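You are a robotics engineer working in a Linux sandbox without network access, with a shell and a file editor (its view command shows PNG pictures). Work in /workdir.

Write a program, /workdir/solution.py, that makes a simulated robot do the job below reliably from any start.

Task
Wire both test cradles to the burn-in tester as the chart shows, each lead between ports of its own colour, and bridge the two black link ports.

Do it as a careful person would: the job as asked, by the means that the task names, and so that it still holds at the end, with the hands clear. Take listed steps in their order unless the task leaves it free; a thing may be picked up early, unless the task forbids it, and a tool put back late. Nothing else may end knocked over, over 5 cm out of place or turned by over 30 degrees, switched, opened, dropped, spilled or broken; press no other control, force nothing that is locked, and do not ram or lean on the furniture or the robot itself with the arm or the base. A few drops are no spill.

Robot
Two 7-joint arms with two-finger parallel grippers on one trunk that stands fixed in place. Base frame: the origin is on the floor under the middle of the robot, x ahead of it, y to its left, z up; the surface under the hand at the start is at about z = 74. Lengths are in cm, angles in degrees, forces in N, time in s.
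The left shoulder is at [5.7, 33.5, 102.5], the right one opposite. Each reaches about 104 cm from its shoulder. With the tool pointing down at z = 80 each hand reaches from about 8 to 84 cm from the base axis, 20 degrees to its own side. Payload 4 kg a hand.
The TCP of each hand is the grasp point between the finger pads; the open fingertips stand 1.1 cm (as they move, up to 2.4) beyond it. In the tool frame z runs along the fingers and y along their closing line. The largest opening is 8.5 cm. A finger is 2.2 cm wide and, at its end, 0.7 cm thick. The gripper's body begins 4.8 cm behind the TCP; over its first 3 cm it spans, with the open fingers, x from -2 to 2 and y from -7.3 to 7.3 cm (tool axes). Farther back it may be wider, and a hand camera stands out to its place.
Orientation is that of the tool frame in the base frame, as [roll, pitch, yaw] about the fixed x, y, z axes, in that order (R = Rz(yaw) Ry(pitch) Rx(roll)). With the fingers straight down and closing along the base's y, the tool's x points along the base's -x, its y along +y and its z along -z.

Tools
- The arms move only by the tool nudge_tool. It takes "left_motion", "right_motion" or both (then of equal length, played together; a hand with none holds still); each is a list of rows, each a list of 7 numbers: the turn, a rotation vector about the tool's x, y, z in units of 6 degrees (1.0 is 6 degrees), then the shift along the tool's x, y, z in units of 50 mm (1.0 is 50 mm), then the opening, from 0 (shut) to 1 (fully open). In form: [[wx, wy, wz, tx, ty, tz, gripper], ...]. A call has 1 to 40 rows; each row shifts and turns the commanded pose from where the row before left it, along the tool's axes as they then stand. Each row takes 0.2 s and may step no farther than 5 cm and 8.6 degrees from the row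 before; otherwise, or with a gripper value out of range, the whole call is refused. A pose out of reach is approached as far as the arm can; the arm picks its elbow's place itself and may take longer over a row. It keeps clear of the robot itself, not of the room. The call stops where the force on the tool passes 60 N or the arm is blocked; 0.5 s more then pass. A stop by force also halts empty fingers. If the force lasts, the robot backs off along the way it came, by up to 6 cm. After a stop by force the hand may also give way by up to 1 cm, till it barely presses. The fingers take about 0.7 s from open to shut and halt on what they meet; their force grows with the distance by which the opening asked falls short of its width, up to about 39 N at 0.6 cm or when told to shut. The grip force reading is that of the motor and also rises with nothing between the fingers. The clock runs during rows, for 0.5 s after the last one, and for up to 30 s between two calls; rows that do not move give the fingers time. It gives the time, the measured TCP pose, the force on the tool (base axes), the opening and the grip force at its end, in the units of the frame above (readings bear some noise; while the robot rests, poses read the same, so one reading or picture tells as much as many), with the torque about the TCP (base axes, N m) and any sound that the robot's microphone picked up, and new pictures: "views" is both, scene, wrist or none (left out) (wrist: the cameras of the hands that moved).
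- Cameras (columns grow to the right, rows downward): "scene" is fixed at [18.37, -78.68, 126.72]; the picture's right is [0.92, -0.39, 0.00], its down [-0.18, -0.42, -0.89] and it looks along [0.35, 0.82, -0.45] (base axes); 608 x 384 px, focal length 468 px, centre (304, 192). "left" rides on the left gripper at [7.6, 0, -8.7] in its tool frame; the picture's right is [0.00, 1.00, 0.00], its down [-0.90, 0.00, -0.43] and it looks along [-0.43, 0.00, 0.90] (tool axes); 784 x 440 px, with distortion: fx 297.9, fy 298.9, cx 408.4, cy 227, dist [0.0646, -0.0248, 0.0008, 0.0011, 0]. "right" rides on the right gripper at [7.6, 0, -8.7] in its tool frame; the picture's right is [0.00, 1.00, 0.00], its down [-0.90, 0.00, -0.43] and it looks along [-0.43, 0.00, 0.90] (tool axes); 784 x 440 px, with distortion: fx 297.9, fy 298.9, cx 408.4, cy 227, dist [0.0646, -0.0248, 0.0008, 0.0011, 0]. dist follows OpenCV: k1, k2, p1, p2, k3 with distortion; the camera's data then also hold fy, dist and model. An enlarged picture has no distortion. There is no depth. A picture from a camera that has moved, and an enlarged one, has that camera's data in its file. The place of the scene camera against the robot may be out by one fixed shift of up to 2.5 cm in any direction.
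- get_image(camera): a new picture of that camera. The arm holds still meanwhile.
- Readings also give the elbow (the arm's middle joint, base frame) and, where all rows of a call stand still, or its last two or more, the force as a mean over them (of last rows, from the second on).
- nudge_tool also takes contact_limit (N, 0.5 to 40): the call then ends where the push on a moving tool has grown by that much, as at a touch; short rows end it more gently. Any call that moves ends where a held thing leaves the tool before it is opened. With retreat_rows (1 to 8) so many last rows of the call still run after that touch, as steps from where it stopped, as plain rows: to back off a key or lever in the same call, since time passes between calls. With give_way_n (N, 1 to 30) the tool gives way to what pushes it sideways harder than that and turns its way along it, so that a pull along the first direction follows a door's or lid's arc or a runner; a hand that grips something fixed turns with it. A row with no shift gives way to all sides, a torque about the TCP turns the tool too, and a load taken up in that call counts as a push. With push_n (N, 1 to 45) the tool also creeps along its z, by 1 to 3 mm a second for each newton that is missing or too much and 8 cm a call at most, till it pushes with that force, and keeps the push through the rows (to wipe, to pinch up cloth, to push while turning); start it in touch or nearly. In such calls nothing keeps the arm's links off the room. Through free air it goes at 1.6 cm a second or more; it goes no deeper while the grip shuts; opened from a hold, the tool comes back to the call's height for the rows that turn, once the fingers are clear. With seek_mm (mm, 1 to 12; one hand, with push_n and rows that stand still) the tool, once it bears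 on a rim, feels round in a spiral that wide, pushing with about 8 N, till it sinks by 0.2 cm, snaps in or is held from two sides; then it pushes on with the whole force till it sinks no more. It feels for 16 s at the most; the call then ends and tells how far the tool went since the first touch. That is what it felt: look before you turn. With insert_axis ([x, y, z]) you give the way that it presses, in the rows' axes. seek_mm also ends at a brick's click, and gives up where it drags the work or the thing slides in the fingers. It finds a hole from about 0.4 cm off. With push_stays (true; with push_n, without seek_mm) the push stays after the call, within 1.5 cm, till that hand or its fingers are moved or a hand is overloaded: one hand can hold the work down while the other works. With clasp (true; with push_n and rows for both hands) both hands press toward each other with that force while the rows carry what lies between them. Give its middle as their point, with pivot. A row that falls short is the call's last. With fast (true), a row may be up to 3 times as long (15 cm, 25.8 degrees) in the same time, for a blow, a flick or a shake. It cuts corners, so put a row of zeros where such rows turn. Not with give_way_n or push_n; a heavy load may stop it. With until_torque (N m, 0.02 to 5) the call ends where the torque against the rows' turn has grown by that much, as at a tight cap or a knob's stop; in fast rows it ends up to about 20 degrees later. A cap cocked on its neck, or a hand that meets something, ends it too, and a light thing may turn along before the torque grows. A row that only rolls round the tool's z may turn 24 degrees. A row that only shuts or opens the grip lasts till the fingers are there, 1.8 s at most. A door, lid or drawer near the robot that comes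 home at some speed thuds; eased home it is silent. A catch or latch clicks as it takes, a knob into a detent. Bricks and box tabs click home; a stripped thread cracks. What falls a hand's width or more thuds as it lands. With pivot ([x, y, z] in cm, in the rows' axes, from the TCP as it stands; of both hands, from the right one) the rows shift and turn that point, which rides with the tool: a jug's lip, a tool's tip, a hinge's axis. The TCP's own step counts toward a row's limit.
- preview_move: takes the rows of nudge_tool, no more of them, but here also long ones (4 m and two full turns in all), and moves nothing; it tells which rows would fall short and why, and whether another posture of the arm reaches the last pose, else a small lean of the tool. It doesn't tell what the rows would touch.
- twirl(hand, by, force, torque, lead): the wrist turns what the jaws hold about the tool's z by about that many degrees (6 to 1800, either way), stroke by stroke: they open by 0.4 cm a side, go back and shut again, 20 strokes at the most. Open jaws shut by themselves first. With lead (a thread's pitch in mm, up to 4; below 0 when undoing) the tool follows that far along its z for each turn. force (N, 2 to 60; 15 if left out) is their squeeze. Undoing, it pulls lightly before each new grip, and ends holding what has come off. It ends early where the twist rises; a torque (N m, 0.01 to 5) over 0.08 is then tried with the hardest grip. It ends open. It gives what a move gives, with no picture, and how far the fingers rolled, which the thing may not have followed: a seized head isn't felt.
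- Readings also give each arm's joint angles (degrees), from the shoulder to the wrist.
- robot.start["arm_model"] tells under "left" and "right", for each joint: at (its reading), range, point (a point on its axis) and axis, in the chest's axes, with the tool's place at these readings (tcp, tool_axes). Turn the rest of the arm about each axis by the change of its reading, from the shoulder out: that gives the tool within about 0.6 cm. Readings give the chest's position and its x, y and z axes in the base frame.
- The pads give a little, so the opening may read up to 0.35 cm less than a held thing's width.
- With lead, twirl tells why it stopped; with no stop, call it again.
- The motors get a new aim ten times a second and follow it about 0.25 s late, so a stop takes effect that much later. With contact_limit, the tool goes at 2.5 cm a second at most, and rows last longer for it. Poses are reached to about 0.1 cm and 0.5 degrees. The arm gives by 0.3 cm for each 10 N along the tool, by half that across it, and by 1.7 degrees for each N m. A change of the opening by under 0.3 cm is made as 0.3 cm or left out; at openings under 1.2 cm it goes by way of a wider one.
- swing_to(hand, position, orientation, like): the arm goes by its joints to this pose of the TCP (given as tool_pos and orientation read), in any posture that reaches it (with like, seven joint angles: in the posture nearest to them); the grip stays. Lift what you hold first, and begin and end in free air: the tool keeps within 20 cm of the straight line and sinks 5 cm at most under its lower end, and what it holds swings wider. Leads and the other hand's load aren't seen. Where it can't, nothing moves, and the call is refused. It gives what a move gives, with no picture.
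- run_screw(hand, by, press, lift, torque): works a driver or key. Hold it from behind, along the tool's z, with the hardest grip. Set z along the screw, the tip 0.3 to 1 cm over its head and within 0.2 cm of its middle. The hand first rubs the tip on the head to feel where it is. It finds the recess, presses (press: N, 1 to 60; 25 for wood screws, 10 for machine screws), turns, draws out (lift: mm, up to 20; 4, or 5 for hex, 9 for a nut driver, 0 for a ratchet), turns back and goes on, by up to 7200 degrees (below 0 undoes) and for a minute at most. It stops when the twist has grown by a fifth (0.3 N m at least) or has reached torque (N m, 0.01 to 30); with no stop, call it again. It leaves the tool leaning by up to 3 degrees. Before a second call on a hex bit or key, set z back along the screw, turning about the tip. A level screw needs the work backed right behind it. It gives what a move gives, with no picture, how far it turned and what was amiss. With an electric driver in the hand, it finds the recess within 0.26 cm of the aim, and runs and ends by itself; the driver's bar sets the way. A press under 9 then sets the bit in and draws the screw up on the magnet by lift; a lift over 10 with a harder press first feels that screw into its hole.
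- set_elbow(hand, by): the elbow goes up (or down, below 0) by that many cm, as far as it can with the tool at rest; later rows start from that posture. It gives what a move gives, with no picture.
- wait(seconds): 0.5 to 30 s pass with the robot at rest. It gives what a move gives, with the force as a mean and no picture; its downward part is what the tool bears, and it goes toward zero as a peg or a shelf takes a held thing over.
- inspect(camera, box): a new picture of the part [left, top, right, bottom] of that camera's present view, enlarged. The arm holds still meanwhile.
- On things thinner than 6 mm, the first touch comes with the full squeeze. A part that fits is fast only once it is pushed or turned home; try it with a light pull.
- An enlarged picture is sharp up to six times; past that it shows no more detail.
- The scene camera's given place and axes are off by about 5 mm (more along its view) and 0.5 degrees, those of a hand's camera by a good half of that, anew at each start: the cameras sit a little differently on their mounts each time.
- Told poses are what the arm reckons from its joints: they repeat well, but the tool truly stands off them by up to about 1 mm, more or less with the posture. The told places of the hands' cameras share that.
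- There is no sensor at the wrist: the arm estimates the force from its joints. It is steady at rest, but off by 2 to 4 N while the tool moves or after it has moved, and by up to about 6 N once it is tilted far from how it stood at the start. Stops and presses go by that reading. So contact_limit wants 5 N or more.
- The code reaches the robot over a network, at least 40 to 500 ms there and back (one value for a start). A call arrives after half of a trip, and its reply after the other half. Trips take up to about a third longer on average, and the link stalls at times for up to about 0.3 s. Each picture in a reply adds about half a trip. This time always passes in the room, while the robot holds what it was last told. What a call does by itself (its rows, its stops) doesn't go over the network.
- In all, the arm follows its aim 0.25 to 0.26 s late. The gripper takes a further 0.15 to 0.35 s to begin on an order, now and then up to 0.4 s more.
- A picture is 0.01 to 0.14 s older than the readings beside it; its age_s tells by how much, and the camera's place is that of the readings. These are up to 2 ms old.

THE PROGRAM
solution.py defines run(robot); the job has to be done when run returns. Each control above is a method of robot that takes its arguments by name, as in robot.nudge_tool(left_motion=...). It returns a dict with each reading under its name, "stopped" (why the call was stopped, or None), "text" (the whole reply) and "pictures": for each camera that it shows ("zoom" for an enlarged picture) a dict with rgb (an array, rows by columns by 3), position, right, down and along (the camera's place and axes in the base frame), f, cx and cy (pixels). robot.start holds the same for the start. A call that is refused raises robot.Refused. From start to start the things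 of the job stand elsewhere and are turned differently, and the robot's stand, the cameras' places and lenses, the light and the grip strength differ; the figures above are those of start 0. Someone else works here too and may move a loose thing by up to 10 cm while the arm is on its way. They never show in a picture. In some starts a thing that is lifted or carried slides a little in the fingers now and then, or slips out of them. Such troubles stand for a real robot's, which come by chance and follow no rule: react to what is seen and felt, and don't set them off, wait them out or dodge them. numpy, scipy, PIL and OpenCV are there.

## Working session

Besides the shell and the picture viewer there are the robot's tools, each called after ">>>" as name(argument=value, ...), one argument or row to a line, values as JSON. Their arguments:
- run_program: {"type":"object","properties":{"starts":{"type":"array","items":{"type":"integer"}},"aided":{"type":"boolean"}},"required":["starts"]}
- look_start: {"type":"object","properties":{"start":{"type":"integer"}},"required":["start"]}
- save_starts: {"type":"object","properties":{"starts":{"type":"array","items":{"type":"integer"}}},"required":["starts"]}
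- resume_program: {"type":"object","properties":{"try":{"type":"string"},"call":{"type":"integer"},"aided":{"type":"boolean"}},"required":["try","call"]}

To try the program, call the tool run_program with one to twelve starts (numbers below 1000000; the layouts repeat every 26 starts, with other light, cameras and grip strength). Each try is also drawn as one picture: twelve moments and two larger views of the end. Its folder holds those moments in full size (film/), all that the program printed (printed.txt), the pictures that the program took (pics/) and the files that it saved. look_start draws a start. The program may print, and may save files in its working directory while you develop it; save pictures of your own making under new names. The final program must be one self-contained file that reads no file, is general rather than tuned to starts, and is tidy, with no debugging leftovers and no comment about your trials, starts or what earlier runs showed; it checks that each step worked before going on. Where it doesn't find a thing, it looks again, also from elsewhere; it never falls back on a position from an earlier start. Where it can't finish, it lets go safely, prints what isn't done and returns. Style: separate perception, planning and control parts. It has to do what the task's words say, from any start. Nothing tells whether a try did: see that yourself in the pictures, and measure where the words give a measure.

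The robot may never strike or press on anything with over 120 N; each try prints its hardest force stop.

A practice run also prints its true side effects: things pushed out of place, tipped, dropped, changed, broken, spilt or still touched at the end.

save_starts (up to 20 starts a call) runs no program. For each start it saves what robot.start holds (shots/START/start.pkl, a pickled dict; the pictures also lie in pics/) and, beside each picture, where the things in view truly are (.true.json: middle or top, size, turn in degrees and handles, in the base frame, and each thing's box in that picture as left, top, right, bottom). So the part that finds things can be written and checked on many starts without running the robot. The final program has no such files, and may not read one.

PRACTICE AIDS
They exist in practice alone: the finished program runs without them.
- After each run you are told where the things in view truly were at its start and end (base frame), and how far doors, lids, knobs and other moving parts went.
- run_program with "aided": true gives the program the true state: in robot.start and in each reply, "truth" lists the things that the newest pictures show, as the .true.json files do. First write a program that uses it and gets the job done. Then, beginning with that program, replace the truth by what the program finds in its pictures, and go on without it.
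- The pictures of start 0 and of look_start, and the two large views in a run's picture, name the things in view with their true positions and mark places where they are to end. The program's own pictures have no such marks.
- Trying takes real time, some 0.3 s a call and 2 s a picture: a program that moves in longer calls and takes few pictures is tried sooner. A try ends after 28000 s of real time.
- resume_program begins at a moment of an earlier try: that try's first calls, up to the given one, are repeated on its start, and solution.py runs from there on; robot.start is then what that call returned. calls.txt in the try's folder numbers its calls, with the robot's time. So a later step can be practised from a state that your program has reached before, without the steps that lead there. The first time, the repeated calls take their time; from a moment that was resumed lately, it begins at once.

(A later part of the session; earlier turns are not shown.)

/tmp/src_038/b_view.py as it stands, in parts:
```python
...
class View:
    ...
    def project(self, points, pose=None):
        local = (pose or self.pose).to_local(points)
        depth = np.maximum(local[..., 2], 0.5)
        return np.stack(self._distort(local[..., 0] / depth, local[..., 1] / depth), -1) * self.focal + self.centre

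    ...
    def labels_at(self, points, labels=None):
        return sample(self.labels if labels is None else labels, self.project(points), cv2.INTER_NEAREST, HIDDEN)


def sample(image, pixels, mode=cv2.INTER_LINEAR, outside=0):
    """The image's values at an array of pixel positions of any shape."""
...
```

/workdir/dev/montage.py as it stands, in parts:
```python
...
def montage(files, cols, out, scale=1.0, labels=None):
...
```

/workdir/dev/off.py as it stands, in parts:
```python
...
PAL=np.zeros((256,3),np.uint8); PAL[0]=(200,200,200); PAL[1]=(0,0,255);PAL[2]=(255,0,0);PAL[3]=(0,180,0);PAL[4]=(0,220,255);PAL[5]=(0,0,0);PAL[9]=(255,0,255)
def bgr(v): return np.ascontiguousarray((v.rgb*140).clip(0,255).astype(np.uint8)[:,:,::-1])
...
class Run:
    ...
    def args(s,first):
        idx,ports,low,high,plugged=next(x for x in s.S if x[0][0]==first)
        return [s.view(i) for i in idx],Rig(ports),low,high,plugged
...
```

>>> run_program(
  starts=[239,274,191,265,300,217,184,246,230,185,216,182],
)

```text
start 239: the program ran to its end; ended at 1602 s after 719 calls; force stops 0; side effects: none; picture: runs/038_start239/film.png
truly, at the start (base frame, cm): red test lead middle [44.4, 29.2, 74.4]; red test plug middle [56.3, 28.6, 74.7], turned -102.0 degrees; red test plug middle [54.7, 24.9, 74.6], turned -102.0 degrees; blue test lead middle [45.7, 12.6, 74.3]; blue test plug middle [57.6, 13.1, 74.6], turned -97.0 degrees; blue test plug middle [56.3, 9.2, 74.6], turned -97.0 degrees; green test lead middle [45.2, 33.6, 74.4]; green test plug middle [56.4, 37.8, 74.6], turned -79.0 degrees; green test plug middle [56.3, 33.7, 74.6], turned -79.0 degrees; yellow test lead middle [43.1, 20.9, 74.3]; yellow test plug middle [55.0, 20.9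, 74.6], turned -99.0 degrees; yellow test plug middle [53.5, 17.1, 74.6], turned -99.0 degrees; red test lead middle [40.9, -22.6, 74.3]; red test plug middle [51.9, -18.2, 74.6], turned -78.0 degrees; red test plug middle [52.0, -22.2, 74.6], turned -78.0 degrees; blue test lead middle [44.3, -2.5, 74.4]
truly, at the end (base frame, cm): red test lead middle [54.9, 22.8, 76.8]; red test plug middle [63.3, 33.4, 78.2], turned -89.0 degrees; red test plug middle [63.3, 18.0, 78.2], turned -90.0 degrees; blue test lead middle [53.5, 20.7, 76.5]; blue test plug middle [63.3, 30.5, 78.2], turned -90.0 degrees; blue test plug middle [63.3, 15.0, 78.2], turned -90.0 degrees; green test lead middle [53.9, 21.7, 77.5]; green test plug middle [63.3, 27.5, 78.2], turned -90.0 degrees; green test plug middle [63.3, 12.0, 78.2], turned -91.0 degrees; yellow test lead middle [52.8, 16.6, 76.1]; yellow test plug middle [63.3, 24.5, 78.2], turned -90.0 degrees; yellow test plug middle [63.3, 9.0, 78.2], turned -90.0 degrees; red test lead middle [52.7, -10.0, 76.5]; red test plug middle [63.3, -2.0, 78.2], turned -90.0 degrees; red test plug middle [63.3, -17.5, 78.2], turned -90.0 degrees; blue test lead middle [52.8, -12.3, 76.1]
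All nine leads are plugged in.

start 274: the program ran to its end; ended at 2356 s after 959 calls; force stops 0; side effects: none; picture: runs/038_start274/film.png
truly, at the start (base frame, cm): red test lead middle [46.4, 32.7, 74.3]; red test plug middle [58.1, 34.5, 74.6], turned -91.0 degrees; red test plug middle [57.2, 30.5, 74.6], turned -91.0 degrees; blue test lead middle [45.7, 13.9, 74.4]; blue test plug middle [57.0, 17.9, 74.7], turned -79.0 degrees; blue test plug middle [56.8, 13.7, 74.7], turned -81.0 degrees; green test lead middle [49.6, 41.2, 74.3]; green test plug middle [61.4, 42.6, 74.6], turned -93.0 degrees; green test plug middle [60.4, 38.6, 74.6], turned -93.0 degrees; yellow test lead middle [53.0, 27.1, 74.3]; yellow test plug middle [64.7, 30.1, 74.6], turned -91.0 degrees; yellow test plug middle [63.8, 26.1, 74.6], turned -91.0 degrees; red test lead middle [43.5, -12.5, 74.3]; red test plug middle [55.4, -12.5, 74.6], turned -99.0 degrees; red test plug middle [54.0, -16.3, 74.6], turned -99.0 degrees; blue test lead middle [44.5, 3.9, 74.3]
truly, at the end (base frame, cm): red test lead middle [57.7, 30.5, 76.6]; red test plug middle [68.3, 38.5, 78.2], turned -90.0 degrees; red test plug middle [68.3, 23.0, 78.2], turned -90.0 degrees; blue test lead middle [59.8, 25.3, 76.8]; blue test plug middle [68.3, 35.4, 78.2], turned 97.0 degrees; blue test plug middle [68.3, 20.0, 78.2], turned -90.0 degrees; green test lead middle [57.7, 24.4, 76.7]; green test plug middle [68.3, 32.5, 78.2], turned -90.0 degrees; green test plug middle [68.3, 17.0, 78.2], turned -90.0 degrees; yellow test lead middle [58.7, 22.5, 76.2]; yellow test plug middle [68.3, 29.5, 78.2], turned -90.0 degrees; yellow test plug middle [68.3, 14.0,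 78.2], turned -91.0 degrees; red test lead middle [57.7, -4.9, 76.4]; red test plug middle [68.3, 3.0, 78.2], turned -90.0 degrees; red test plug middle [68.3, -12.5, 78.2], turned -90.0 degrees; blue test lead middle [57.8, -7.8, 76.3]
Looking again for the yellow plug: the plug is not where it was.
Looking again for the yellow plug: the fingers came down on something.
All nine leads are plugged in.

start 191: the program ran to its end; ended at 2487 s after 977 calls; force stops 0; side effects: none; picture: runs/038_start191/film.png
truly, at the start (base frame, cm): red test lead middle [47.5, 36.8, 74.3]; red test plug middle [59.2, 39.3, 74.6], turned -87.0 degrees; red test plug middle [58.6, 35.3, 74.6], turned -87.0 degrees; blue test lead middle [49.6, 20.3, 74.4]; blue test plug middle [61.1, 23.4, 74.6], turned -85.0 degrees; blue test plug middle [60.6, 19.3, 74.6], turned -86.0 degrees; green test lead middle [47.7, 45.3, 74.3]; green test plug middle [59.4, 47.1, 74.6], turned -91.0 degrees; green test plug middle [58.6, 43.1, 74.6], turned -91.0 degrees; yellow test lead middle [46.2, 29.0, 74.3]; yellow test plug middle [57.9, 31.1, 74.6], turned -89.0 degrees; yellow test plug middle [57.2, 27.1, 74.6], turned -89.0 degrees; red test lead middle [46.0, -9.8, 74.4]; red test plug middle [57.7, -7.9, 74.6], turned -91.0 degrees; red test plug middle [56.8, -12.0, 74.7], turned -89.0 degrees; blue test lead middle [48.4, 6.5, 74.4]
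truly, at the end (base frame, cm): red test lead middle [57.8, 35.5, 76.2]; red test plug middle [68.3, 43.5, 78.2], turned -90.0 degrees; red test plug middle [68.3, 28.0, 78.2], turned -90.0 degrees; blue test lead middle [58.2, 30.8, 76.4]; blue test plug middle [68.3, 40.5, 78.2], turned -90.0 degrees; blue test plug middle [68.4, 25.0, 78.2], turned -90.0 degrees; green test lead middle [57.7, 29.4, 76.6]; green test plug middle [68.3, 37.5, 78.2], turned -90.0 degrees; green test plug middle [68.3, 22.0, 78.2], turned -90.0 degrees; yellow test lead middle [58.2, 28.2, 76.3]; yellow test plug middle [68.3, 34.5, 78.2], turned -90.0 degrees; yellow test plug middle [68.3, 19.0, 78.2], turned -91.0 degrees; red test lead middle [58.2, -1.2, 76.4]; red test plug middle [68.3, 8.0, 78.2], turned -89.0 degrees; red test plug middle [68.3, -7.5, 78.2], turned -90.0 degrees; blue test lead middle [57.7, -3.0, 76.6]
All nine leads are plugged in.

start 265: the program ran to its end; ended at 1888 s after 848 calls; force stops 0; side effects: none; picture: runs/038_start265/film.png
truly, at the start (base frame, cm): red test lead middle [44.4, 29.2, 74.4]; red test plug middle [56.3, 28.6, 74.7], turned -102.0 degrees; red test plug middle [54.7, 24.9, 74.6], turned -102.0 degrees; blue test lead middle [45.7, 12.6, 74.3]; blue test plug middle [57.6, 13.1, 74.6], turned -97.0 degrees; blue test plug middle [56.3, 9.2, 74.6], turned -97.0 degrees; green test lead middle [45.2, 33.6, 74.4]; green test plug middle [56.4, 37.8, 74.6], turned -79.0 degrees; green test plug middle [56.3, 33.7, 74.6], turned -79.0 degrees; yellow test lead middle [43.1, 20.9, 74.3]; yellow test plug middle [55.0, 20.9, 74.6], turned -99.0 degrees; yellow test plug middle [53.5, 17.1, 74.6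], turned -99.0 degrees; red test lead middle [40.9, -22.6, 74.3]; red test plug middle [51.9, -18.2, 74.6], turned -78.0 degrees; red test plug middle [52.0, -22.2, 74.6], turned -78.0 degrees; blue test lead middle [44.3, -2.5, 74.4]
truly, at the end (base frame, cm): red test lead middle [55.1, 22.8, 77.0]; red test plug middle [63.3, 33.4, 78.2], turned -89.0 degrees; red test plug middle [63.3, 18.0, 78.2], turned -90.0 degrees; blue test lead middle [54.1, 20.2, 76.5]; blue test plug middle [63.3, 30.5, 78.2], turned -89.0 degrees; blue test plug middle [63.3, 15.0, 78.2], turned -90.0 degrees; green test lead middle [53.9, 21.1, 77.6]; green test plug middle [63.3, 27.5, 78.2], turned -90.0 degrees; green test plug middle [63.3, 12.0, 78.2], turned -91.0 degrees; yellow test lead middle [52.8, 16.5, 76.2]; yellow test plug middle [63.3, 24.5, 78.2], turned -90.0 degrees; yellow test plug middle [63.3, 9.0, 78.2], turned -90.0 degrees; red test lead middle [52.8, -10.2, 76.3]; red test plug middle [63.3, -2.0, 78.2], turned -90.0 degrees; red test plug middle [63.3, -17.5, 78.2], turned -90.0 degrees; blue test lead middle [52.8, -12.2, 76.2]
All nine leads are plugged in.

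start 300: the program ran to its end; ended at 2945 s after 1147 calls; force stops 0; side effects: none; picture: runs/038_start300/film.png
truly, at the start (base frame, cm): red test lead middle [46.4, 32.7, 74.3]; red test plug middle [58.1, 34.5, 74.6], turned -91.0 degrees; red test plug middle [57.2, 30.5, 74.6], turned -91.0 degrees; blue test lead middle [45.7, 13.9, 74.4]; blue test plug middle [57.0, 17.9, 74.7], turned -79.0 degrees; blue test plug middle [56.8, 13.7, 74.7], turned -81.0 degrees; green test lead middle [49.6, 41.2, 74.3]; green test plug middle [61.4, 42.6, 74.6], turned -93.0 degrees; green test plug middle [60.4, 38.6, 74.6], turned -93.0 degrees; yellow test lead middle [53.0, 27.1, 74.3]; yellow test plug middle [64.7, 30.1, 74.6], turned -91.0 degrees; yellow test plug middle [63.8, 26.1, 74.6], turned -91.0 degrees; red test lead middle [43.5, -12.5, 74.3]; red test plug middle [55.4, -12.5, 74.6], turned -99.0 degrees; red test plug middle [54.0, -16.3, 74.6], turned -99.0 degrees; blue test lead middle [44.5, 3.9, 74.3]
truly, at the end (base frame, cm): red test lead middle [57.8, 30.6, 76.2]; red test plug middle [68.3, 38.5, 78.2], turned -90.0 degrees; red test plug middle [68.3, 23.0, 78.2], turned -90.0 degrees; blue test lead middle [59.6, 24.0, 77.0]; blue test plug middle [68.3, 35.4, 78.2], turned -89.0 degrees; blue test plug middle [68.3, 20.0, 78.2], turned -90.0 degrees; green test lead middle [57.9, 24.1, 76.3]; green test plug middle [68.3, 32.5, 78.2], turned -90.0 degrees; green test plug middle [68.3, 17.0, 78.2], turned -90.0 degrees; yellow test lead middle [57.8, 21.2, 76.3]; yellow test plug middle [68.3, 29.5, 78.2], turned -90.0 degrees; yellow test plug middle [68.3, 14.0, 78.2], turned -90.0 degrees; red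 test lead middle [59.1, -7.3, 76.7]; red test plug middle [68.3, 3.0, 78.2], turned -90.0 degrees; red test plug middle [68.3, -12.5, 78.2], turned -90.0 degrees; blue test lead middle [58.6, -10.3, 76.3]
Looking again for the blue plug: the plug has turned in the fingers.
Looking again for the blue plug: something is in the way of the fingers.
Looking again for the blue plug: something is in the way of the fingers.
Looking again for the blue plug: the plug was held back on the way.
All nine leads are plugged in.

start 217: the program ran to its end; ended at 2610 s after 1074 calls; force stops 0; side effects: none; picture: runs/038_start217/film.png
truly, at the start (base frame, cm): red test lead middle [47.5, 36.8, 74.3]; red test plug middle [59.2, 39.3, 74.6], turned -87.0 degrees; red test plug middle [58.6, 35.3, 74.6], turned -87.0 degrees; blue test lead middle [49.6, 20.3, 74.4]; blue test plug middle [61.1, 23.4, 74.6], turned -85.0 degrees; blue test plug middle [60.6, 19.3, 74.6], turned -86.0 degrees; green test lead middle [47.7, 45.3, 74.3]; green test plug middle [59.4, 47.1, 74.6], turned -91.0 degrees; green test plug middle [58.6, 43.1, 74.6], turned -91.0 degrees; yellow test lead middle [46.2, 29.0, 74.3]; yellow test plug middle [57.9, 31.1, 74.6], turned -89.0 degrees; yellow test plug middle [57.2, 27.1, 74.6], turned -89.0 degrees; red test lead middle [46.0, -9.8, 74.4]; red test plug middle [57.7, -7.9, 74.6], turned -91.0 degrees; red test plug middle [56.8, -12.0, 74.7], turned -89.0 degrees; blue test lead middle [48.4, 6.5, 74.4]
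truly, at the end (base frame, cm): red test lead middle [57.8, 35.4, 76.2]; red test plug middle [68.3, 43.5, 78.2], turned -90.0 degrees; red test plug middle [68.3, 28.0, 78.2], turned -90.0 degrees; blue test lead middle [58.2, 30.8, 76.4]; blue test plug middle [68.3, 40.5, 78.2], turned -90.0 degrees; blue test plug middle [68.3, 25.0, 78.2], turned -90.0 degrees; green test lead middle [57.7, 29.4, 76.7]; green test plug middle [68.3, 37.5, 78.2], turned -90.0 degrees; green test plug middle [68.3, 22.0, 78.2], turned -90.0 degrees; yellow test lead middle [58.1, 28.1, 76.3]; yellow test plug middle [68.3, 34.5, 78.2], turned -90.0 degrees; yellow test plug middle [68.3, 19.0, 78.2], turned -91.0 degrees; red test lead middle [58.1, -1.5, 76.7]; red test plug middle [68.3, 8.0, 78.2], turned -90.0 degrees; red test plug middle [68.3, -7.5, 78.2], turned -90.0 degrees; blue test lead middle [57.7, -2.6, 76.7]
Looking again for the red plug: the fingers came down on something.
All nine leads are plugged in.

start 184: the program ran to its end; ended at 2235 s after 933 calls; force stops 0; side effects: none; picture: runs/038_start184/film.png
truly, at the start (base frame, cm): red test lead middle [47.1, 22.0, 74.3]; red test plug middle [58.8, 24.1, 74.6], turned -89.0 degrees; red test plug middle [58.1, 20.1, 74.6], turned -89.0 degrees; blue test lead middle [44.6, 7.5, 74.3]; blue test plug middle [56.4, 9.0, 74.6], turned -93.0 degrees; blue test plug middle [55.4, 5.0, 74.6], turned -93.0 degrees; green test lead middle [48.2, 31.8, 74.3]; green test plug middle [60.0, 32.3, 74.6], turned -97.0 degrees; green test plug middle [58.7, 28.4, 74.6], turned -97.0 degrees; yellow test lead middle [36.8, 12.5, 74.3]; yellow test plug middle [48.3, 15.2, 74.6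], turned -86.0 degrees; yellow test plug middle [47.8, 11.2, 74.6], turned -86.0 degrees; red test lead middle [37.8, -20.5, 74.3]; red test plug middle [49.4, -23.0, 74.6], turned -112.0 degrees; red test plug middle [47.2, -26.4, 74.6], turned -112.0 degrees; blue test lead middle [44.0, -7.7, 74.3]
truly, at the end (base frame, cm): red test lead middle [52.7, 20.5, 76.4]; red test plug middle [63.3, 28.5, 78.2], turned -90.0 degrees; red test plug middle [63.3, 13.0, 78.2], turned -90.0 degrees; blue test lead middle [53.0, 16.2, 76.7]; blue test plug middle [63.3, 25.5, 78.2], turned -90.0 degrees; blue test plug middle [63.3, 10.0, 78.2], turned -90.0 degrees; green test lead middle [52.8, 14.1, 76.5]; green test plug middle [63.3, 22.5, 78.2], turned -90.0 degrees; green test plug middle [63.3, 7.0, 78.2], turned -90.0 degrees; yellow test lead middle [52.8, 11.5, 76.3]; yellow test plug middle [63.3, 19.5, 78.2], turned -90.0 degrees; yellow test plug middle [63.3, 4.0, 78.2], turned -90.0 degrees; red test lead middle [53.2, -16.8, 76.7]; red test plug middle [63.3, -7.0, 78.2], turned -89.0 degrees; red test plug middle [63.3, -22.5, 78.2], turned -90.0 degrees; blue test lead middle [52.9, -18.3, 76.4]
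Looking again for the yellow plug: the fingers came down on something.
Looking again for the yellow plug: the plug was held back on the way.
All nine leads are plugged in.

start 246: the program ran to its end; ended at 2303 s after 968 calls; force stops 0; side effects: none; picture: runs/038_start246/film.png
truly, at the start (base frame, cm): red test lead middle [38.5, 28.0, 74.3]; red test plug middle [50.3, 29.9, 74.6], turned -91.0 degrees; red test plug middle [49.4, 25.7, 74.6], turned -92.0 degrees; blue test lead middle [47.1, 13.6, 74.3]; blue test plug middle [59.0, 12.9, 74.6], turned -103.0 degrees; blue test plug middle [57.3, 9.1, 74.6], turned -103.0 degrees; green test lead middle [47.9, 26.7, 74.4]; green test plug middle [59.5, 29.0, 74.6], turned -87.0 degrees; green test plug middle [58.9, 25.0, 74.6], turned -88.0 degrees; yellow test lead middle [39.0, 16.9, 74.4]; yellow test plug middle [50.1, 21.0, 74.6], turned -79.0 degrees; yellow test plug middle [50.1, 17.0, 74.6], turned -79.0 degrees; red test lead middle [39.5, -19.2, 74.3]; red test plug middle [51.2, -17.2, 74.6], turned -90.0 degrees; red test plug middle [50.5, -21.2, 74.6], turned -90.0 degrees; blue test lead middle [44.3, -2.5, 74.3]
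truly, at the end (base frame, cm): red test lead middle [52.7, 25.9, 76.5]; red test plug middle [63.3, 33.5, 78.2], turned -90.0 degrees; red test plug middle [63.3, 18.0, 78.2], turned -90.0 degrees; blue test lead middle [53.9, 23.0, 76.6]; blue test plug middle [63.3, 15.0, 78.2], turned -90.0 degrees; blue test plug middle [63.3, 30.5, 78.2], turned -90.0 degrees; green test lead middle [52.9, 18.6, 76.4]; green test plug middle [63.3, 27.5, 78.2], turned -90.0 degrees; green test plug middle [63.3, 12.0, 78.2], turned -90.0 degrees; yellow test lead middle [52.8, 17.5, 76.4]; yellow test plug middle [63.3, 24.5, 78.2], turned -90.0 degrees; yellow test plug middle [63.3, 9.0, 78.2], turned -91.0 degrees; red test lead middle [53.3, -12.0, 76.4]; red test plug middle [63.3, -2.0, 78.2], turned -90.0 degrees; red test plug middle [63.3, -17.5, 78.2], turned -90.0 degrees; blue test lead middle [52.9, -13.0, 76.3]
Looking again for the red plug: the plug was held back on the way.
All nine leads are plugged in.

start 230: the program ran to its end; ended at 1706 s after 810 calls; force stops 0; side effects: none; picture: runs/038_start230/film.png
truly, at the start (base frame, cm): red test lead middle [48.1, 22.2, 74.3]; red test plug middle [59.9, 23.2, 74.6], turned -95.0 degrees; red test plug middle [58.8, 19.3, 74.6], turned -95.0 degrees; blue test lead middle [40.4, 6.9, 74.3]; blue test plug middle [52.1, 8.9, 74.6], turned -89.0 degrees; blue test plug middle [51.4, 4.9, 74.6], turned -89.0 degrees; green test lead middle [47.6, 30.7, 74.3]; green test plug middle [59.3, 32.8, 74.6], turned -89.0 degrees; green test plug middle [58.5, 28.8, 74.6], turned -89.0 degrees; yellow test lead middle [42.2, 13.9, 74.3]; yellow test plug middle [53.9, 16.0, 74.6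], turned -89.0 degrees; yellow test plug middle [53.1, 12.0, 74.6], turned -89.0 degrees; red test lead middle [42.7, -28.3, 74.3]; red test plug middle [53.2, -22.8, 74.6], turned -73.0 degrees; red test plug middle [53.8, -26.8, 74.7], turned -73.0 degrees; blue test lead middle [44.4, -9.2, 74.3]
truly, at the end (base frame, cm): red test lead middle [52.8, 20.5, 76.3]; red test plug middle [63.3, 28.5, 78.2], turned -90.0 degrees; red test plug middle [63.3, 13.0, 78.2], turned -90.0 degrees; blue test lead middle [52.8, 16.9, 76.6]; blue test plug middle [63.3, 25.5, 78.2], turned -90.0 degrees; blue test plug middle [63.3, 10.0, 78.2], turned -90.0 degrees; green test lead middle [52.7, 15.2, 76.5]; green test plug middle [63.3, 22.5, 78.2], turned -90.0 degrees; green test plug middle [63.3, 7.0, 78.2], turned -90.0 degrees; yellow test lead middle [53.0, 12.5, 76.2]; yellow test plug middle [63.3, 19.5, 78.2], turned -90.0 degrees; yellow test plug middle [63.3, 4.0, 78.2], turned -90.0 degrees; red test lead middle [53.4, -15.7, 76.2]; red test plug middle [63.3, -7.0, 78.2], turned -90.0 degrees; red test plug middle [63.3, -22.5, 78.2], turned -90.0 degrees; blue test lead middle [53.3, -16.5, 76.2]
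Looking again for the black plug: the fingers came down on something.
All nine leads are plugged in.

start 185: the program ran to its end; ended at 2214 s after 967 calls; force stops 0; side effects: none; picture: runs/038_start185/film.png
truly, at the start (base frame, cm): red test lead middle [38.0, 30.8, 74.3]; red test plug middle [49.1, 27.6, 74.6], turned -115.0 degrees; red test plug middle [47.7, 25.0, 74.6], turned -114.0 degrees; blue test lead middle [45.0, 10.0, 74.3]; blue test plug middle [56.5, 13.2, 74.6], turned -84.0 degrees; blue test plug middle [56.1, 9.2, 74.6], turned -84.0 degrees; green test lead middle [45.4, 35.8, 74.3]; green test plug middle [57.1, 38.1, 74.6], turned -86.0 degrees; green test plug middle [56.3, 34.1, 74.6], turned -88.0 degrees; yellow test lead middle [47.6, 20.5, 74.3]; yellow test plug middle [58.3, 25.5, 74.6], turned -74.0 degrees; yellow test plug middle [58.7, 21.5, 74.6], turned -74.0 degrees; red test lead middle [42.8, -17.6, 74.3]; red test plug middle [54.7, -18.1, 74.6], turned -102.0 degrees; red test plug middle [53.1, -21.8, 74.6], turned -102.0 degrees; blue test lead middle [39.2, -2.1, 74.3]
truly, at the end (base frame, cm): red test lead middle [52.7, 25.5, 76.6]; red test plug middle [63.3, 33.5, 78.2], turned -90.0 degrees; red test plug middle [63.3, 18.0, 78.2], turned -90.0 degrees; blue test lead middle [53.3, 20.7, 76.5]; blue test plug middle [63.3, 30.5, 78.2], turned -89.0 degrees; blue test plug middle [63.3, 15.0, 78.2], turned -90.0 degrees; green test lead middle [52.7, 19.5, 76.6]; green test plug middle [63.3, 27.5, 78.2], turned -90.0 degrees; green test plug middle [63.3, 12.0, 78.2], turned -90.0 degrees; yellow test lead middle [52.9, 17.4, 76.3]; yellow test plug middle [63.4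, 24.5, 78.2], turned -90.0 degrees; yellow test plug middle [63.3, 9.0, 78.2], turned -91.0 degrees; red test lead middle [52.9, -10.2, 76.1]; red test plug middle [63.3, -2.0, 78.2], turned -89.0 degrees; red test plug middle [63.3, -17.5, 78.2], turned -90.0 degrees; blue test lead middle [52.7, -13.0, 76.5]
All nine leads are plugged in.

start 216: the program ran to its end; ended at 2386 s after 948 calls; force stops 0; side effects: none; picture: runs/038_start216/film.png
truly, at the start (base frame, cm): red test lead middle [40.1, 22.9, 74.3]; red test plug middle [52.0, 23.7, 74.6], turned -96.0 degrees; red test plug middle [50.8, 19.8, 74.6], turned -96.0 degrees; blue test lead middle [47.6, 10.2, 74.3]; blue test plug middle [59.3, 12.3, 74.6], turned -89.0 degrees; blue test plug middle [58.6, 8.3, 74.6], turned -89.0 degrees; green test lead middle [47.2, 31.8, 74.3]; green test plug middle [58.4, 35.7, 74.6], turned -80.0 degrees; green test plug middle [58.3, 31.6, 74.6], turned -80.0 degrees; yellow test lead middle [49.4, 22.6, 74.4]; yellow test plug middle [60.8, 20.7, 74.6], turned -108.0 degrees; yellow test plug middle [58.8, 17.1, 74.6], turned -108.0 degrees; red test lead middle [48.4, -23.8, 74.3]; red test plug middle [58.8, -17.9, 74.6], turned -70.0 degrees; red test plug middle [59.4, -21.9, 74.6], turned -70.0 degrees; blue test lead middle [46.1, -4.6, 74.3]
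truly, at the end (base frame, cm): red test lead middle [58.2, 24.3, 76.4]; red test plug middle [68.3, 33.5, 78.2], turned -90.0 degrees; red test plug middle [68.3, 18.0, 78.2], turned -90.0 degrees; blue test lead middle [57.9, 22.2, 76.2]; blue test plug middle [68.3, 30.5, 78.2], turned -90.0 degrees; blue test plug middle [68.3, 15.0, 78.2], turned -90.0 degrees; green test lead middle [57.7, 19.6, 76.6]; green test plug middle [68.3, 27.5, 78.2], turned -90.0 degrees; green test plug middle [68.3, 12.0, 78.2], turned -90.0 degrees; yellow test lead middle [58.5, 19.5, 76.4]; yellow test plug middle [68.3, 24.5, 78.2], turned -90.0 degrees; yellow test plug middle [68.3, 9.0, 78.2], turned -91.0 degrees; red test lead middle [58.4, -11.7, 76.5]; red test plug middle [68.3, -2.0, 78.2], turned -89.0 degrees; red test plug middle [68.3, -17.5, 78.2], turned -90.0 degrees; blue test lead middle [57.8, -13.1, 76.4]
All nine leads are plugged in.

start 182: the program ran to its end; ended at 2474 s after 972 calls; force stops 0; side effects: none; picture: runs/038_start182/film.png
truly, at the start (base frame, cm): red test lead middle [44.5, 19.9, 74.4]; red test plug middle [55.9, 23.7, 74.6], turned -80.0 degrees; red test plug middle [55.4, 19.5, 74.6], turned -82.0 degrees; blue test lead middle [42.6, 7.6, 74.3]; blue test plug middle [54.4, 8.4, 74.6], turned -96.0 degrees; blue test plug middle [53.3, 4.5, 74.6], turned -96.0 degrees; green test lead middle [44.5, 34.0, 74.3]; green test plug middle [56.2, 32.5, 74.6], turned -107.0 degrees; green test plug middle [54.3, 28.9, 74.6], turned -107.0 degrees; yellow test lead middle [43.1, 14.3, 74.4]; yellow test plug middle [54.8, 16.1, 74.6], turned -89.0 degrees; yellow test plug middle [54.1, 12.1,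 74.6], turned -90.0 degrees; red test lead middle [42.9, -21.0, 74.4]; red test plug middle [55.1, -23.4, 74.6], turned -108.0 degrees; red test plug middle [52.0, -26.4, 74.6], turned -106.0 degrees; blue test lead middle [47.0, -11.4, 74.4]
truly, at the end (base frame, cm): red test lead middle [52.8, 20.6, 76.2]; red test plug middle [63.3, 28.5, 78.2], turned -90.0 degrees; red test plug middle [63.3, 13.0, 78.2], turned -90.0 degrees; blue test lead middle [52.9, 17.3, 76.5]; blue test plug middle [63.3, 25.5, 78.2], turned -90.0 degrees; blue test plug middle [63.3, 10.0, 78.2], turned -90.0 degrees; green test lead middle [52.8, 15.2, 76.4]; green test plug middle [63.3, 22.5, 78.2], turned -90.0 degrees; green test plug middle [63.3, 7.0, 78.2], turned -90.0 degrees; yellow test lead middle [52.8, 12.1, 76.3]; yellow test plug middle [63.4, 19.5, 78.2], turned -90.0 degrees; yellow test plug middle [63.3, 4.0, 78.2], turned -90.0 degrees; red test lead middle [54.0, -16.8, 77.7]; red test plug middle [63.3, -7.0, 78.2], turned -90.0 degrees; red test plug middle [63.3, -22.5, 78.2], turned -90.0 degrees; blue test lead middle [53.4, -16.8, 76.3]
Looking again for the red plug: something is in the way of the fingers.
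All nine leads are plugged in.
```

```bash
cd /workdir/dev; for d in ../runs/038_*; do echo -n "$(basename $d) snaps $(grep -a '^   mv' $d/log.txt | grep -ao 'snap' | wc -l) pops $(grep -a '^   mv' $d/log.txt | grep -ao 'pop' | wc -l); "; done; echo; python sum.py 038 | grep -v '^  [0-9]* [^ ]* g[0-9.]*\( e[^ ]*\)\?\( TOW\)\?\( r[0-9]*\)\? \(SEEK[-0-9.]*\|NOTE rock 20 [-0-9.]* True\|nohole\|rq1.0[^ ]*\)$' | cut -c1-190
```

```text
038_start182 snaps 18 pops 0; 038_start184 snaps 18 pops 0; 038_start185 snaps 18 pops 0; 038_start191 snaps 18 pops 0; 038_start216 snaps 18 pops 0; 038_start217 snaps 18 pops 0; 038_start230 snaps 18 pops 0; 038_start239 snaps 18 pops 0; 038_start246 snaps 18 pops 0; 038_start265 snaps 18 pops 0; 038_start274 snaps 19 pops 1; 038_start300 snaps 18 pops 0; 
== 038_start182 L0 37 steps 19 slides t 2473.6 wall 8994 12639 All nine leads are plugged in.
  51 yel(55,17|-13)>3 g0.0 SEEK-0.95 NOTE rock 20 -0.09 True
  251 red(59,-33|-47)>(53,-38) g2.5 e[2.0,-2.1] NOTE snag [61.07, -34.97, 84.55] [-1.0, -1.0, -0.4] NOTE snag [60.91, -34.81, 90.73] [-0.5, -0.5, -0.6] NOTE snag [60.74, -34.74, 93.8] [-0.8,
  263 red(59,-33|-53)>10 g4.6 e[-0.7,-1.8] NOTE LEAN 12 NOTE shallow NOTE rock 20 -0.06 True
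== 038_start184 L2 34 steps 14 slides t 2234.7 wall 9027 12430 All nine leads are plugged in.
  72 yel(48,15|5)>3 g1.6 e[1.6,1.1] NOTE snag [46.56, 15.26, 84.05] [4.3, 0.5, -2.6] FAILED the fingers came down on something
  85 yel(50,16|64)>3 g0.8 s92q0.52(0.09,-0.15,-9.66) NOTE cord on pin 92 NOTE cord on pin 93 NOTE snag [47.66, 11.62, 83.1] [1.4, 0.9, -1.5] NOTE snag [48.15, 11.9, 85.9] [5.6, 1.8, -4.0] FA
  216 red(49,-23|-21)>10 g2.6 e[-0.4,-1.1] NOTE shallow NOTE rock 20 -0.19 True
  240 yel(55,-24|-39)>17 g1.3 e[-1.1,-0.4] rq0.9(-0.25,0.51) s247q0.67(0.5,-0.31,-2.32) NOTE shallow NOTE rock 20 -0.15 True
== 038_start185 L3 37 steps 19 slides t 2213.6 wall 8993 12605 All nine leads are plugged in.
  72 blu(56,9|5)>5 g0.9 e[-0.1,1.2] s80q0.52(0.39,-0.38,-8.17) NOTE shallow NOTE rock 20 -0.79 True
  105 yel(59,29|41)>3 g1.3 e[-0.9,-0.7] rq1.0(0.49,-0.01) SEEK-0.91
  281 gre(61,-31|-27)>16 g1.6 NOTE LEAN 12
== 038_start191 L9 36 steps 18 slides t 2487.1 wall 9033 12711 All nine leads are plugged in.
  257 red(67,-13|-29)>(62,-6) g2.8 e[0.3,1.1] TOW NOTE taut False 6.08 [2.7, -3.3, -0.4]
  275 red(66,-5|7)>14 g1.4 NOSTEP 0 NOSTEP 0 NOSTEP 0
== 038_start216 L8 34 steps 16 slides t 2385.4 wall 8995 12647 All nine leads are plugged in.
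  24 red(52,24|-10)>0 g1.4 e[-0.2,-1.1] s31q0.52(0.47,-0.33,-2.24) NOTE shallow NOTE rock 20 -0.19 True
  206 red(66,-26|-49)>(63,-34) g0.8 NOTE taut False 1.39 [-0.6, 1.5, -1.4]
  233 gre(60,-30|-61)>16 g0.1 NOSTEP 0 NOSTEP 0 NOSTEP 0
== 038_start217 L9 41 steps 22 slides t 2609.5 wall 9019 13227 All nine leads are plugged in.
  140 bla(62,10|-46)>(61,12) g0.0 NOTE snag [61.25, 11.77, 90.64] [0.3, -0.1, 0.8] NOTE snag [61.08, 11.67, 92.04] [-0.2, 0.3, -1.1] NOTE snag [60.93, 11.47, 93.44] [1.1, -0.6, 0.5]
  194 bla(62,11|-41)>(63,12) g0.2 NOTE snag [62.86, 12.35, 83.94] [-1.3, 1.9, -1.0] NOTE snag [62.67, 12.19, 86.32] [0.7, -1.0, 0.8] NOTE snag [62.6, 12.03, 87.71] [-0.4, 0.5, -1.7] NOTE sna
  239 red(58,-9|-13)>(52,-15) g1.3 e[-0.6,1.9] NOTE taut False 6.71 [3.6, 0.6, 0.4]
  272 red(55,-12|-23)>10 g4.3 e[0.4,1.1] rq0.89(0.0,-0.58) FAILED the fingers came down on something
  306 red(59,-14|-54)>14 g3.1 e[-4.4,-3.2] NOTE rock 20 -0.31 True NOSTEP 0
== 038_start230 L22 29 steps 10 slides t 1705.9 wall 9023 11744 All nine leads are plugged in.
  96 yel(54,17|51)>3 g1.4 e[0.1,1.1] s103q0.45(0.01,-0.0,0.13)
  236 bla(59,3|19)>8 g2.1 e[-0.2,-1.1] FAILED the fingers came down on something
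== 038_start239 L5 24 steps 6 slides t 1601.9 wall 8993 11489 All nine leads are plugged in.
  185 yel(61,-11|22)>13 g0.0 NOTE cord on pin 192
  204 gre(61,-31|-42)>12 g1.6 NOTE LEAN 12 NOTE shallow NOTE rock 20 -0.18 True
  213 bla(55,9|67)>8 g1.5 e[-1.1,-2.7] s220q0.55(0.46,0.09,0.81) SEEK-0.84
== 038_start246 L12 37 steps 18 slides t 2302.8 wall 9001 12688 All nine leads are plugged in.
  194 red(51,-17|2)>10 g1.2 e[-0.0,2.0] FAILED the plug was held back on the way
  252 yel(62,-8|24)>(54,-12) g1.4 TOW NOTE taut True 8.02 [6.8, 4.0, -0.1]
== 038_start265 L5 31 steps 13 slides t 1888.2 wall 9023 12137 All nine leads are plugged in.
== 038_start274 L14 35 steps 14 slides t 2356.0 wall 9004 12660 All nine leads are plugged in.
  60 blu(60,12|15)>5 g1.4 e[-2.1,-2.1] rq0.67(0.75,-0.1) s67q0.65(0.64,0.16,0.4) NOTE rock 20 -0.51 True
  69 blu(61,18|13)>1 g1.2 e[0.2,-1.1] rq0.93(0.93,-0.45)
  191 yel(64,-7|-12)>17 g2.2 e[-0.6,-2.9] rq0.21(0.4,0.32) FAILED the plug is not where it was
  198 yel(65,-7|-48)>(59,-8) g2.9 e[-1.1,-1.6] NOTE taut False 1.79 [-1.3, 1.7, -4.0]
  204 yel(65,-7|-51)>17 g6.0 e[-0.9,-0.7] rq0.86(0.46,0.14) FAILED the fingers came down on something
  211 yel(68,-6|0)>17 g0.0 NOTE MOVE from 13 NOTE rock 20 -0.18 True OUT (13, False)
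  272 gre(59,-24|-62)>16 g0.0 NOSTEP 0 NOSTEP 0
== 038_start300 L14 44 steps 22 slides t 2944.9 wall 9022 13147 All nine leads are plugged in.
  36 yel(64,30|0)>(59,27) g0.0 NOTE taut False 3.88 [-0.3, -0.4, -1.7]
  60 blu(59,12|17)>5 g1.4 e[-0.6,-2.9] rq0.88(0.88,-0.06) s67q0.37(0.46,0.51,-14.14) s68q0.1(0.19,0.01,1.05) FAILED the plug has turned in the fingers
  180 blu(63,7|-61)>5 g2.6 e[-1.2,0.0] NOTE snag [61.2, 7.54, 84.6] [-1.2, -0.4, 0.8] NOTE snag [61.17, 7.62, 86.12] [1.8, -0.6, -0.4] NOTE snag [61.18, 7.77, 87.54] [-1.2, -0.1, -0.1] NOTE 
  186 blu(63,7|-61)>5 g2.9 e[-2.5,1.5] NOTE snag [61.18, 8.2, 80.74] [0.4, -0.9, -3.1] NOTE snag [61.17, 8.37, 83.11] [4.0, -0.4, 0.1] NOTE snag [61.29, 8.61, 84.96] [2.1, 0.7, -0.1] NOTE sn
  284 blu(54,-1|-17)>15 g1.6 e[-0.6,2.9] FAILED the plug was held back on the way
  291 blu(54,-1|-19)>15 g2.2 e[-2.7,3.1] NOTE rock 20 -0.19 False NOTE rock 24 0.08 True
```

```bash
cd /workdir/dev; for s in 239 274 191 265 300 217 184 246 230 185 216 182; do echo "$s: $(python sum.py 038_start$s -v | grep -E ' bla\(' | awk '{printf "%s %s %s; ", $1,$2,$3}')"; done
```

```text
239: 119 bla(53,2|3)>9 g0.0; 134 bla(58,9|17)>(53,5) g1.2; 213 bla(55,9|67)>8 g1.5; 
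274: 9 bla(65,13|-15)>8 g0.0; 42 bla(65,9|5)>(60,6) g1.6; 48 bla(63,7|-4)>(62,7) g0.0; 54 bla(63,7|0)>(59,7) g0.0; 78 bla(62,8|-58)>(59,10) g0.1; 293 bla(59,7|-60)>9 g0.0; 
191: 9 bla(60,16|1)>8 g0.2; 30 bla(67,11|8)>(63,12) g1.1; 36 bla(66,11|14)>(64,12) g0.1; 78 bla(66,12|-31)>(60,12) g0.3; 84 bla(62,10|-40)>(59,13) g0.0; 146 bla(62,10|-48)>(56,12) g0.0; 302 bla(59,10|-51)>9 g0.0; 
265: 137 bla(53,2|3)>9 g0.0; 152 bla(57,9|17)>(53,4) g1.2; 218 bla(57,9|57)>(52,2) g1.1; 254 bla(53,8|61)>8 g1.0; 
300: 9 bla(64,13|-16)>8 g0.0; 54 bla(65,9|5)>(60,6) g1.4; 81 bla(61,6|-41)>(55,7) g0.2; 93 bla(57,4|-52)>(56,6) g0.0; 105 bla(58,3|-29)>(58,6) g1.3; 336 bla(53,12|-88)>9 g0.0; 
217: 9 bla(60,16|1)>8 g0.0; 30 bla(67,11|7)>(61,13) g0.0; 36 bla(66,11|12)>(64,13) g0.1; 78 bla(66,12|-31)>(60,12) g0.3; 84 bla(62,10|-41)>(59,13) g0.0; 140 bla(62,10|-46)>(61,12) g0.0; 194 bla(62,11|-41)>(63,12) g0.2; 285 bla(62,11|-41)>(61,11) g0.4; 291 bla(61,11|-43)>(53,13) g0.0; 321 bla(55,8|-74)>9 g0.0; 
184: 177 bla(52,-3|4)>9 g0.0; 186 bla(56,6|40)>(54,0) g1.1; 210 bla(58,7|34)>(54,-1) g1.2; 276 bla(56,4|46)>8 g1.8; 
246: 15 bla(55,6|0)>(54,4) g0.0; 149 bla(54,1|0)>9 g0.0; 170 bla(61,7|10)>(57,5) g0.6; 285 bla(61,8|8)>(56,4) g1.1; 291 bla(60,7|17)>8 g1.1; 
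230: 27 bla(59,-2|13)>(53,-3) g0.1; 39 bla(58,2|13)>(55,1) g0.1; 227 bla(56,-3|7)>9 g0.0; 236 bla(59,3|19)>8 g2.1; 243 bla(59,3|18)>8 g2.7; 
185: 21 bla(54,6|-1)>8 g0.0; 30 bla(57,-1|-28)>(54,4) g0.1; 48 bla(57,0|-29)>(56,1) g0.1; 66 bla(57,0|-28)>(54,2) g0.1; 170 bla(58,-2|-24)>(54,3) g0.1; 176 bla(57,-1|-27)>(57,2) g0.1; 188 bla(58,-0|-24)>(55,3) g0.1; 290 bla(58,1|-21)>9 g0.0; 
216: 9 bla(60,6|0)>(58,5) g0.0; 281 bla(59,2|0)>9 g0.0; 290 bla(65,8|15)>8 g2.4; 
182: 107 bla(52,-3|0)>(51,-2) g0.2; 224 bla(51,-3|2)>(48,-1) g0.2; 230 bla(51,-3|6)>(49,-2) g0.0; 281 bla(50,-2|6)>9 g0.0; 290 bla(57,5|35)>8 g2.4; 
```

```bash
cd /workdir/dev; for s in 191 216 274; do echo == $s; grep -aE '^(SCENE|STEP|NOSTEP|OUT \()' ../runs/038_start$s/log.txt | tail -14 | sed 's/cpu [0-9.]* wall [0-9]*//' | cut -c1-150; done
```

```text
== 191
SCENE 269  red(66.5,-7.3,0.7|-6 q0.91)
STEP red [66.54, -7.26, 74.74] -6 port None cost -8.88 1.12 open 0.0 tip 0.37 entry None place [61.71, -3.69, 74.65] tow True rank 0
SCENE 275  red(66.1,-4.5,0.8|6 q0.94)
STEP red [66.13, -4.54, 74.81] 7 port 14 cost -12.6 1.4 open 2.6 tip 0.15 entry None place [64.15, -4.76, 74.65] tow False rank 0
SCENE 284  
NOSTEP 0
SCENE 290  gre(53.2,-7.0,0.9|123 q0.51 single)
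NOSTEP 0
SCENE 296  
NOSTEP 0
SCENE 302  blu(52.1,-4.8,1.3|126 q0.49 single) yel(59.0,22.9,3.1|-44 q0.45) bla(58.6,10.0,0.6|-51 q0.96)
STEP black [58.58, 10.05, 74.58] -51 port 9 cost -14.0 0.0 open 2.6 tip 0.15 entry None place [57.33, 11.6, 74.65] tow False rank 0
SCENE 311  
SCENE 317  
== 216
SCENE 254  bla(58.9,5.0,0.5|-1 q0.95) bla(58.9,1.6,0.5|0 q0.92)
NOSTEP 0
SCENE 260  red(68.8,-14.6,0.7|2 q0.48) gre(52.9,17.1,2.0|-33 q0.51) yel(55.1,17.3,2.4|-46 q0.46) bla(58.9,5.0,0.5|-1 q0.96) bla(58.9,1.5,0.5|0 q0.92)
STEP red [68.79, -14.61, 74.71] 3 port None cost -6.78 1.24 open 0.0 tip 0.37 entry None place [61.64, -19.19, 74.65] tow True rank 0
SCENE 266  red(66.5,-19.3,0.7|-5 q0.82) bla(58.8,1.6,0.5|0 q0.96) bla(58.9,5.0,0.5|-1 q0.92)
STEP red [66.47, -19.35, 74.72] -5 port None cost -7.53 2.52 open 0.0 tip 0.37 entry [0.69, 0.98, 0.0] place [59.53, -14.43, 74.65] tow True rank 0
SCENE 272  red(66.1,-15.7,0.7|4 q0.93) bla(58.9,1.5,0.5|0 q0.94) bla(58.9,5.0,0.5|-1 q0.92)
STEP red [66.05, -15.72, 74.69] 4 port 14 cost -13.0 1.0 open 2.1 tip 0.18 entry None place [64.06, -15.87, 74.65] tow False rank 0
SCENE 281  yel(52.6,-14.1,0.6|-116 q0.56 single) bla(58.8,1.5,0.5|0 q0.97) bla(58.9,5.0,0.5|-1 q0.95)
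STEP black [58.85, 1.54, 74.51] 0 port 9 cost 0.0 0.0 open 2.6 tip 0.15 entry None place [56.85, 1.54, 74.65] tow False rank 0
SCENE 290  bla(64.9,8.0,0.5|14 q0.92)
STEP black [64.88, 8.03, 74.47] 15 port 8 cost -11.63 2.37 open 2.6 tip 0.15 entry [-0.85, -0.84, 0.0] place [64.02, 7.18, 74.65] tow False rank 0
SCENE 299  
SCENE 305  
== 274
SCENE 254  red(54.3,-15.9,0.8|-63 q0.98) gre(59.1,-25.5,0.7|-13 q0.99) gre(59.4,-21.2,0.7|-10 q0.97)
STEP red [54.32, -15.9, 74.81] -64 port 14 cost -14.0 0.0 open 2.6 tip 0.15 entry None place [53.44, -14.1, 74.65] tow False rank 0
SCENE 263  gre(59.1,-25.5,0.7|-13 q1.00) gre(59.4,-21.2,0.7|-11 q0.98) bla(58.7,7.1,0.7|-59 q0.73)
STEP green [59.37, -21.17, 74.73] -11 port 12 cost 0.0 0.0 open 2.6 tip 0.15 entry None place [57.41, -20.79, 74.65] tow False rank 0
SCENE 272  gre(59.3,-24.4,0.8|-61 q0.99)
STEP green [59.32, -24.35, 74.81] -62 port 16 cost -14.0 0.0 open 2.6 tip 0.15 entry None place [58.38, -22.59, 74.65] tow False rank 0
SCENE 281  
NOSTEP 0
SCENE 287  
NOSTEP 0
SCENE 293  bla(58.6,7.3,0.7|-60 q0.94)
STEP black [58.61, 7.35, 74.67] -60 port 9 cost -14.0 0.0 open 2.6 tip 0.15 entry None place [57.62, 9.09, 74.65] tow False rank 0
SCENE 302  
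SCENE 308  
```

```bash
cd /workdir/dev; sed -n 1,93p ../src/b_view.py; cat > t55.py <<'E'
from off import *
# t55.py run:first:x:y ... : each view's crop and labels round a point
ims=[];lab=[]
for a in sys.argv[1:]:
    n,i,x,y=a.split(':'); R=Run(n); vs,rig,*_=R.args(int(i)); x,y=float(x),float(y)
    xs=x+np.arange(5,-5,-1/13); ys=y+np.arange(5,-5,-1/13); X,Y=np.meshgrid(xs,ys,indexing='ij'); P=np.stack([X,Y,np.full_like(X,rig.table+.65)],-1)
    for v in vs:
        ims+= [np.ascontiguousarray(sample(bgr(v),v.project(P))),np.ascontiguousarray(PAL[v.labels_at(P)])]; lab+=[v.index,'']
montage(ims,12,'/workdir/view/m1.png',1,lab)
E
python t55.py 038_start191:284:58.6:10 038_start191:290:58.6:10 038_start191:296:58.6:10 038_start191:302:58.6:10 038_start274:281:58.6:7.3 038_start274:287:58.6:7.3
```

```text
# ======================================================================
# Perception: pictures
# ======================================================================

HIDDEN = 9


@dataclass
class Camera:
    """What has been learnt about one hand camera."""
    mount_error: np.ndarray = field(default_factory=lambda: np.zeros(6))
    table_colour: np.ndarray = None


class View:
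    """One picture of a hand camera, with the tool's pose and opening at that time."""

    def __init__(self, picture, camera, tool, opening):
        axes = np.column_stack([picture["right"], picture["down"], picture["along"]])
        self.told = Pose(picture["position"], Rotation.from_matrix(axes).as_matrix())
        self.pose = self.told.nudged(camera.mount_error)
        self.tool, self.opening = tool, opening
        self.focal = np.array([picture["f"], picture.get("fy", picture["f"])])
        self.centre = np.array([picture["cx"], picture["cy"]])
        self.dist = np.array(picture.get("dist", np.zeros(5)), float)
        rgb = np.asarray(picture["rgb"], np.float32)
        self.size = np.array(rgb.shape[1::-1])
        if camera.table_colour is None:
            camera.table_colour = np.median(rgb[20:150, 200:600].reshape(-1, 3), axis=0)
        self.rgb = rgb / camera.table_colour.astype(np.float32)
        self.fingers = self.silhouette([tool.to_world(s) for s in finger_solids(opening)], grow=5)
        self.hsv = cv2.cvtColor(cv2.GaussianBlur(self.rgb, (0, 0), 0.6), cv2.COLOR_RGB2HSV)
        self.brightness = min(float(np.median(self.hsv[..., 2][~self.fingers & (self.hsv[..., 1] < 0.2)])), 1.1)
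        self.labels = self._classify()
        self._strengths = {}

    def _classify(self):
        """Each pixel's lead colour, 0 for none and HIDDEN where a finger is."""
        hue, saturation, value = cv2.split(self.hsv)
        labels = np.zeros(hue.shape, np.uint8)
        labels[value < 0.52 * self.brightness] = BLACK
        for colour, (low, high) in HUE_RANGE.items():
            labels[((hue - low) % 360 < high - low) & (saturation > 0.3) & (saturation * value > 0.15)] = colour
        labels[self.fingers] = HIDDEN
        return labels

    def strength(self, colour):
        """How much each pixel looks like a lead of this colour, from 0 to 1."""
        if colour not in self._strengths:
            hue, saturation, value = cv2.split(self.hsv)
            if colour == BLACK:
                strength = (0.8 - value / self.brightness) / 0.45 - 2 * np.maximum(saturation - 0.3, 0)
            else:
                off = (wrap(hue - sum(HUE_RANGE[colour]) / 2) / 24) ** 2
                strength = saturation * value * np.exp(-off * off) / (0.35 + 0.2 * self.brightness)
            self._strengths[colour] = np.clip(strength, 0, 1)
        return self._strengths[colour]

    def _distort(self, x, y):
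        k1, k2, p1, p2, k3 = self.dist
        r2 = np.minimum(x * x + y * y, 3.0)
        gain = 1 + r2 * (k1 + r2 * (k2 + r2 * k3))
        return (x * gain + 2 * p1 * x * y + p2 * (r2 + 2 * x * x),
                y * gain + 2 * p2 * x * y + p1 * (r2 + 2 * y * y))

    def project(self, points, pose=None):
        local = (pose or self.pose).to_local(points)
        depth = np.maximum(local[..., 2], 0.5)
        return np.stack(self._distort(local[..., 0] / depth, local[..., 1] / depth), -1) * self.focal + self.centre

    def rays(self, pixels):
        seen = (np.asarray(pixels, float) - self.centre) / self.focal
        ideal = seen.copy()
        for _ in range(8):
            ideal += seen - np.stack(self._distort(ideal[..., 0], ideal[..., 1]), -1)
        return np.concatenate([ideal, np.ones_like(ideal[..., :1])], -1) @ self.pose.R.T

    def on_level(self, pixels, z):
        """Where the pixels' rays meet the level plane at height z."""
        rays = self.rays(pixels)
        return self.pose.p + rays * ((z - self.pose.p[2]) / np.minimum(rays[..., 2:], -1e-3))

    def silhouette(self, solids, grow=0):
        mask = np.zeros(self.size[::-1], np.uint8)
        for solid in solids:
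            outline = cv2.convexHull(np.round(self.project(solid) - 0.5).clip(-9e3, 9e3).astype(np.int32))
            cv2.fillConvexPoly(mask, outline, 1)
        return cv2.dilate(mask, np.ones((2 * grow + 1,) * 2, np.uint8)) > 0

    def labels_at(self, points, labels=None):
        return sample(self.labels if labels is None else labels, self.project(points), cv2.INTER_NEAREST, HIDDEN)
```

View /workdir/view/m1.png

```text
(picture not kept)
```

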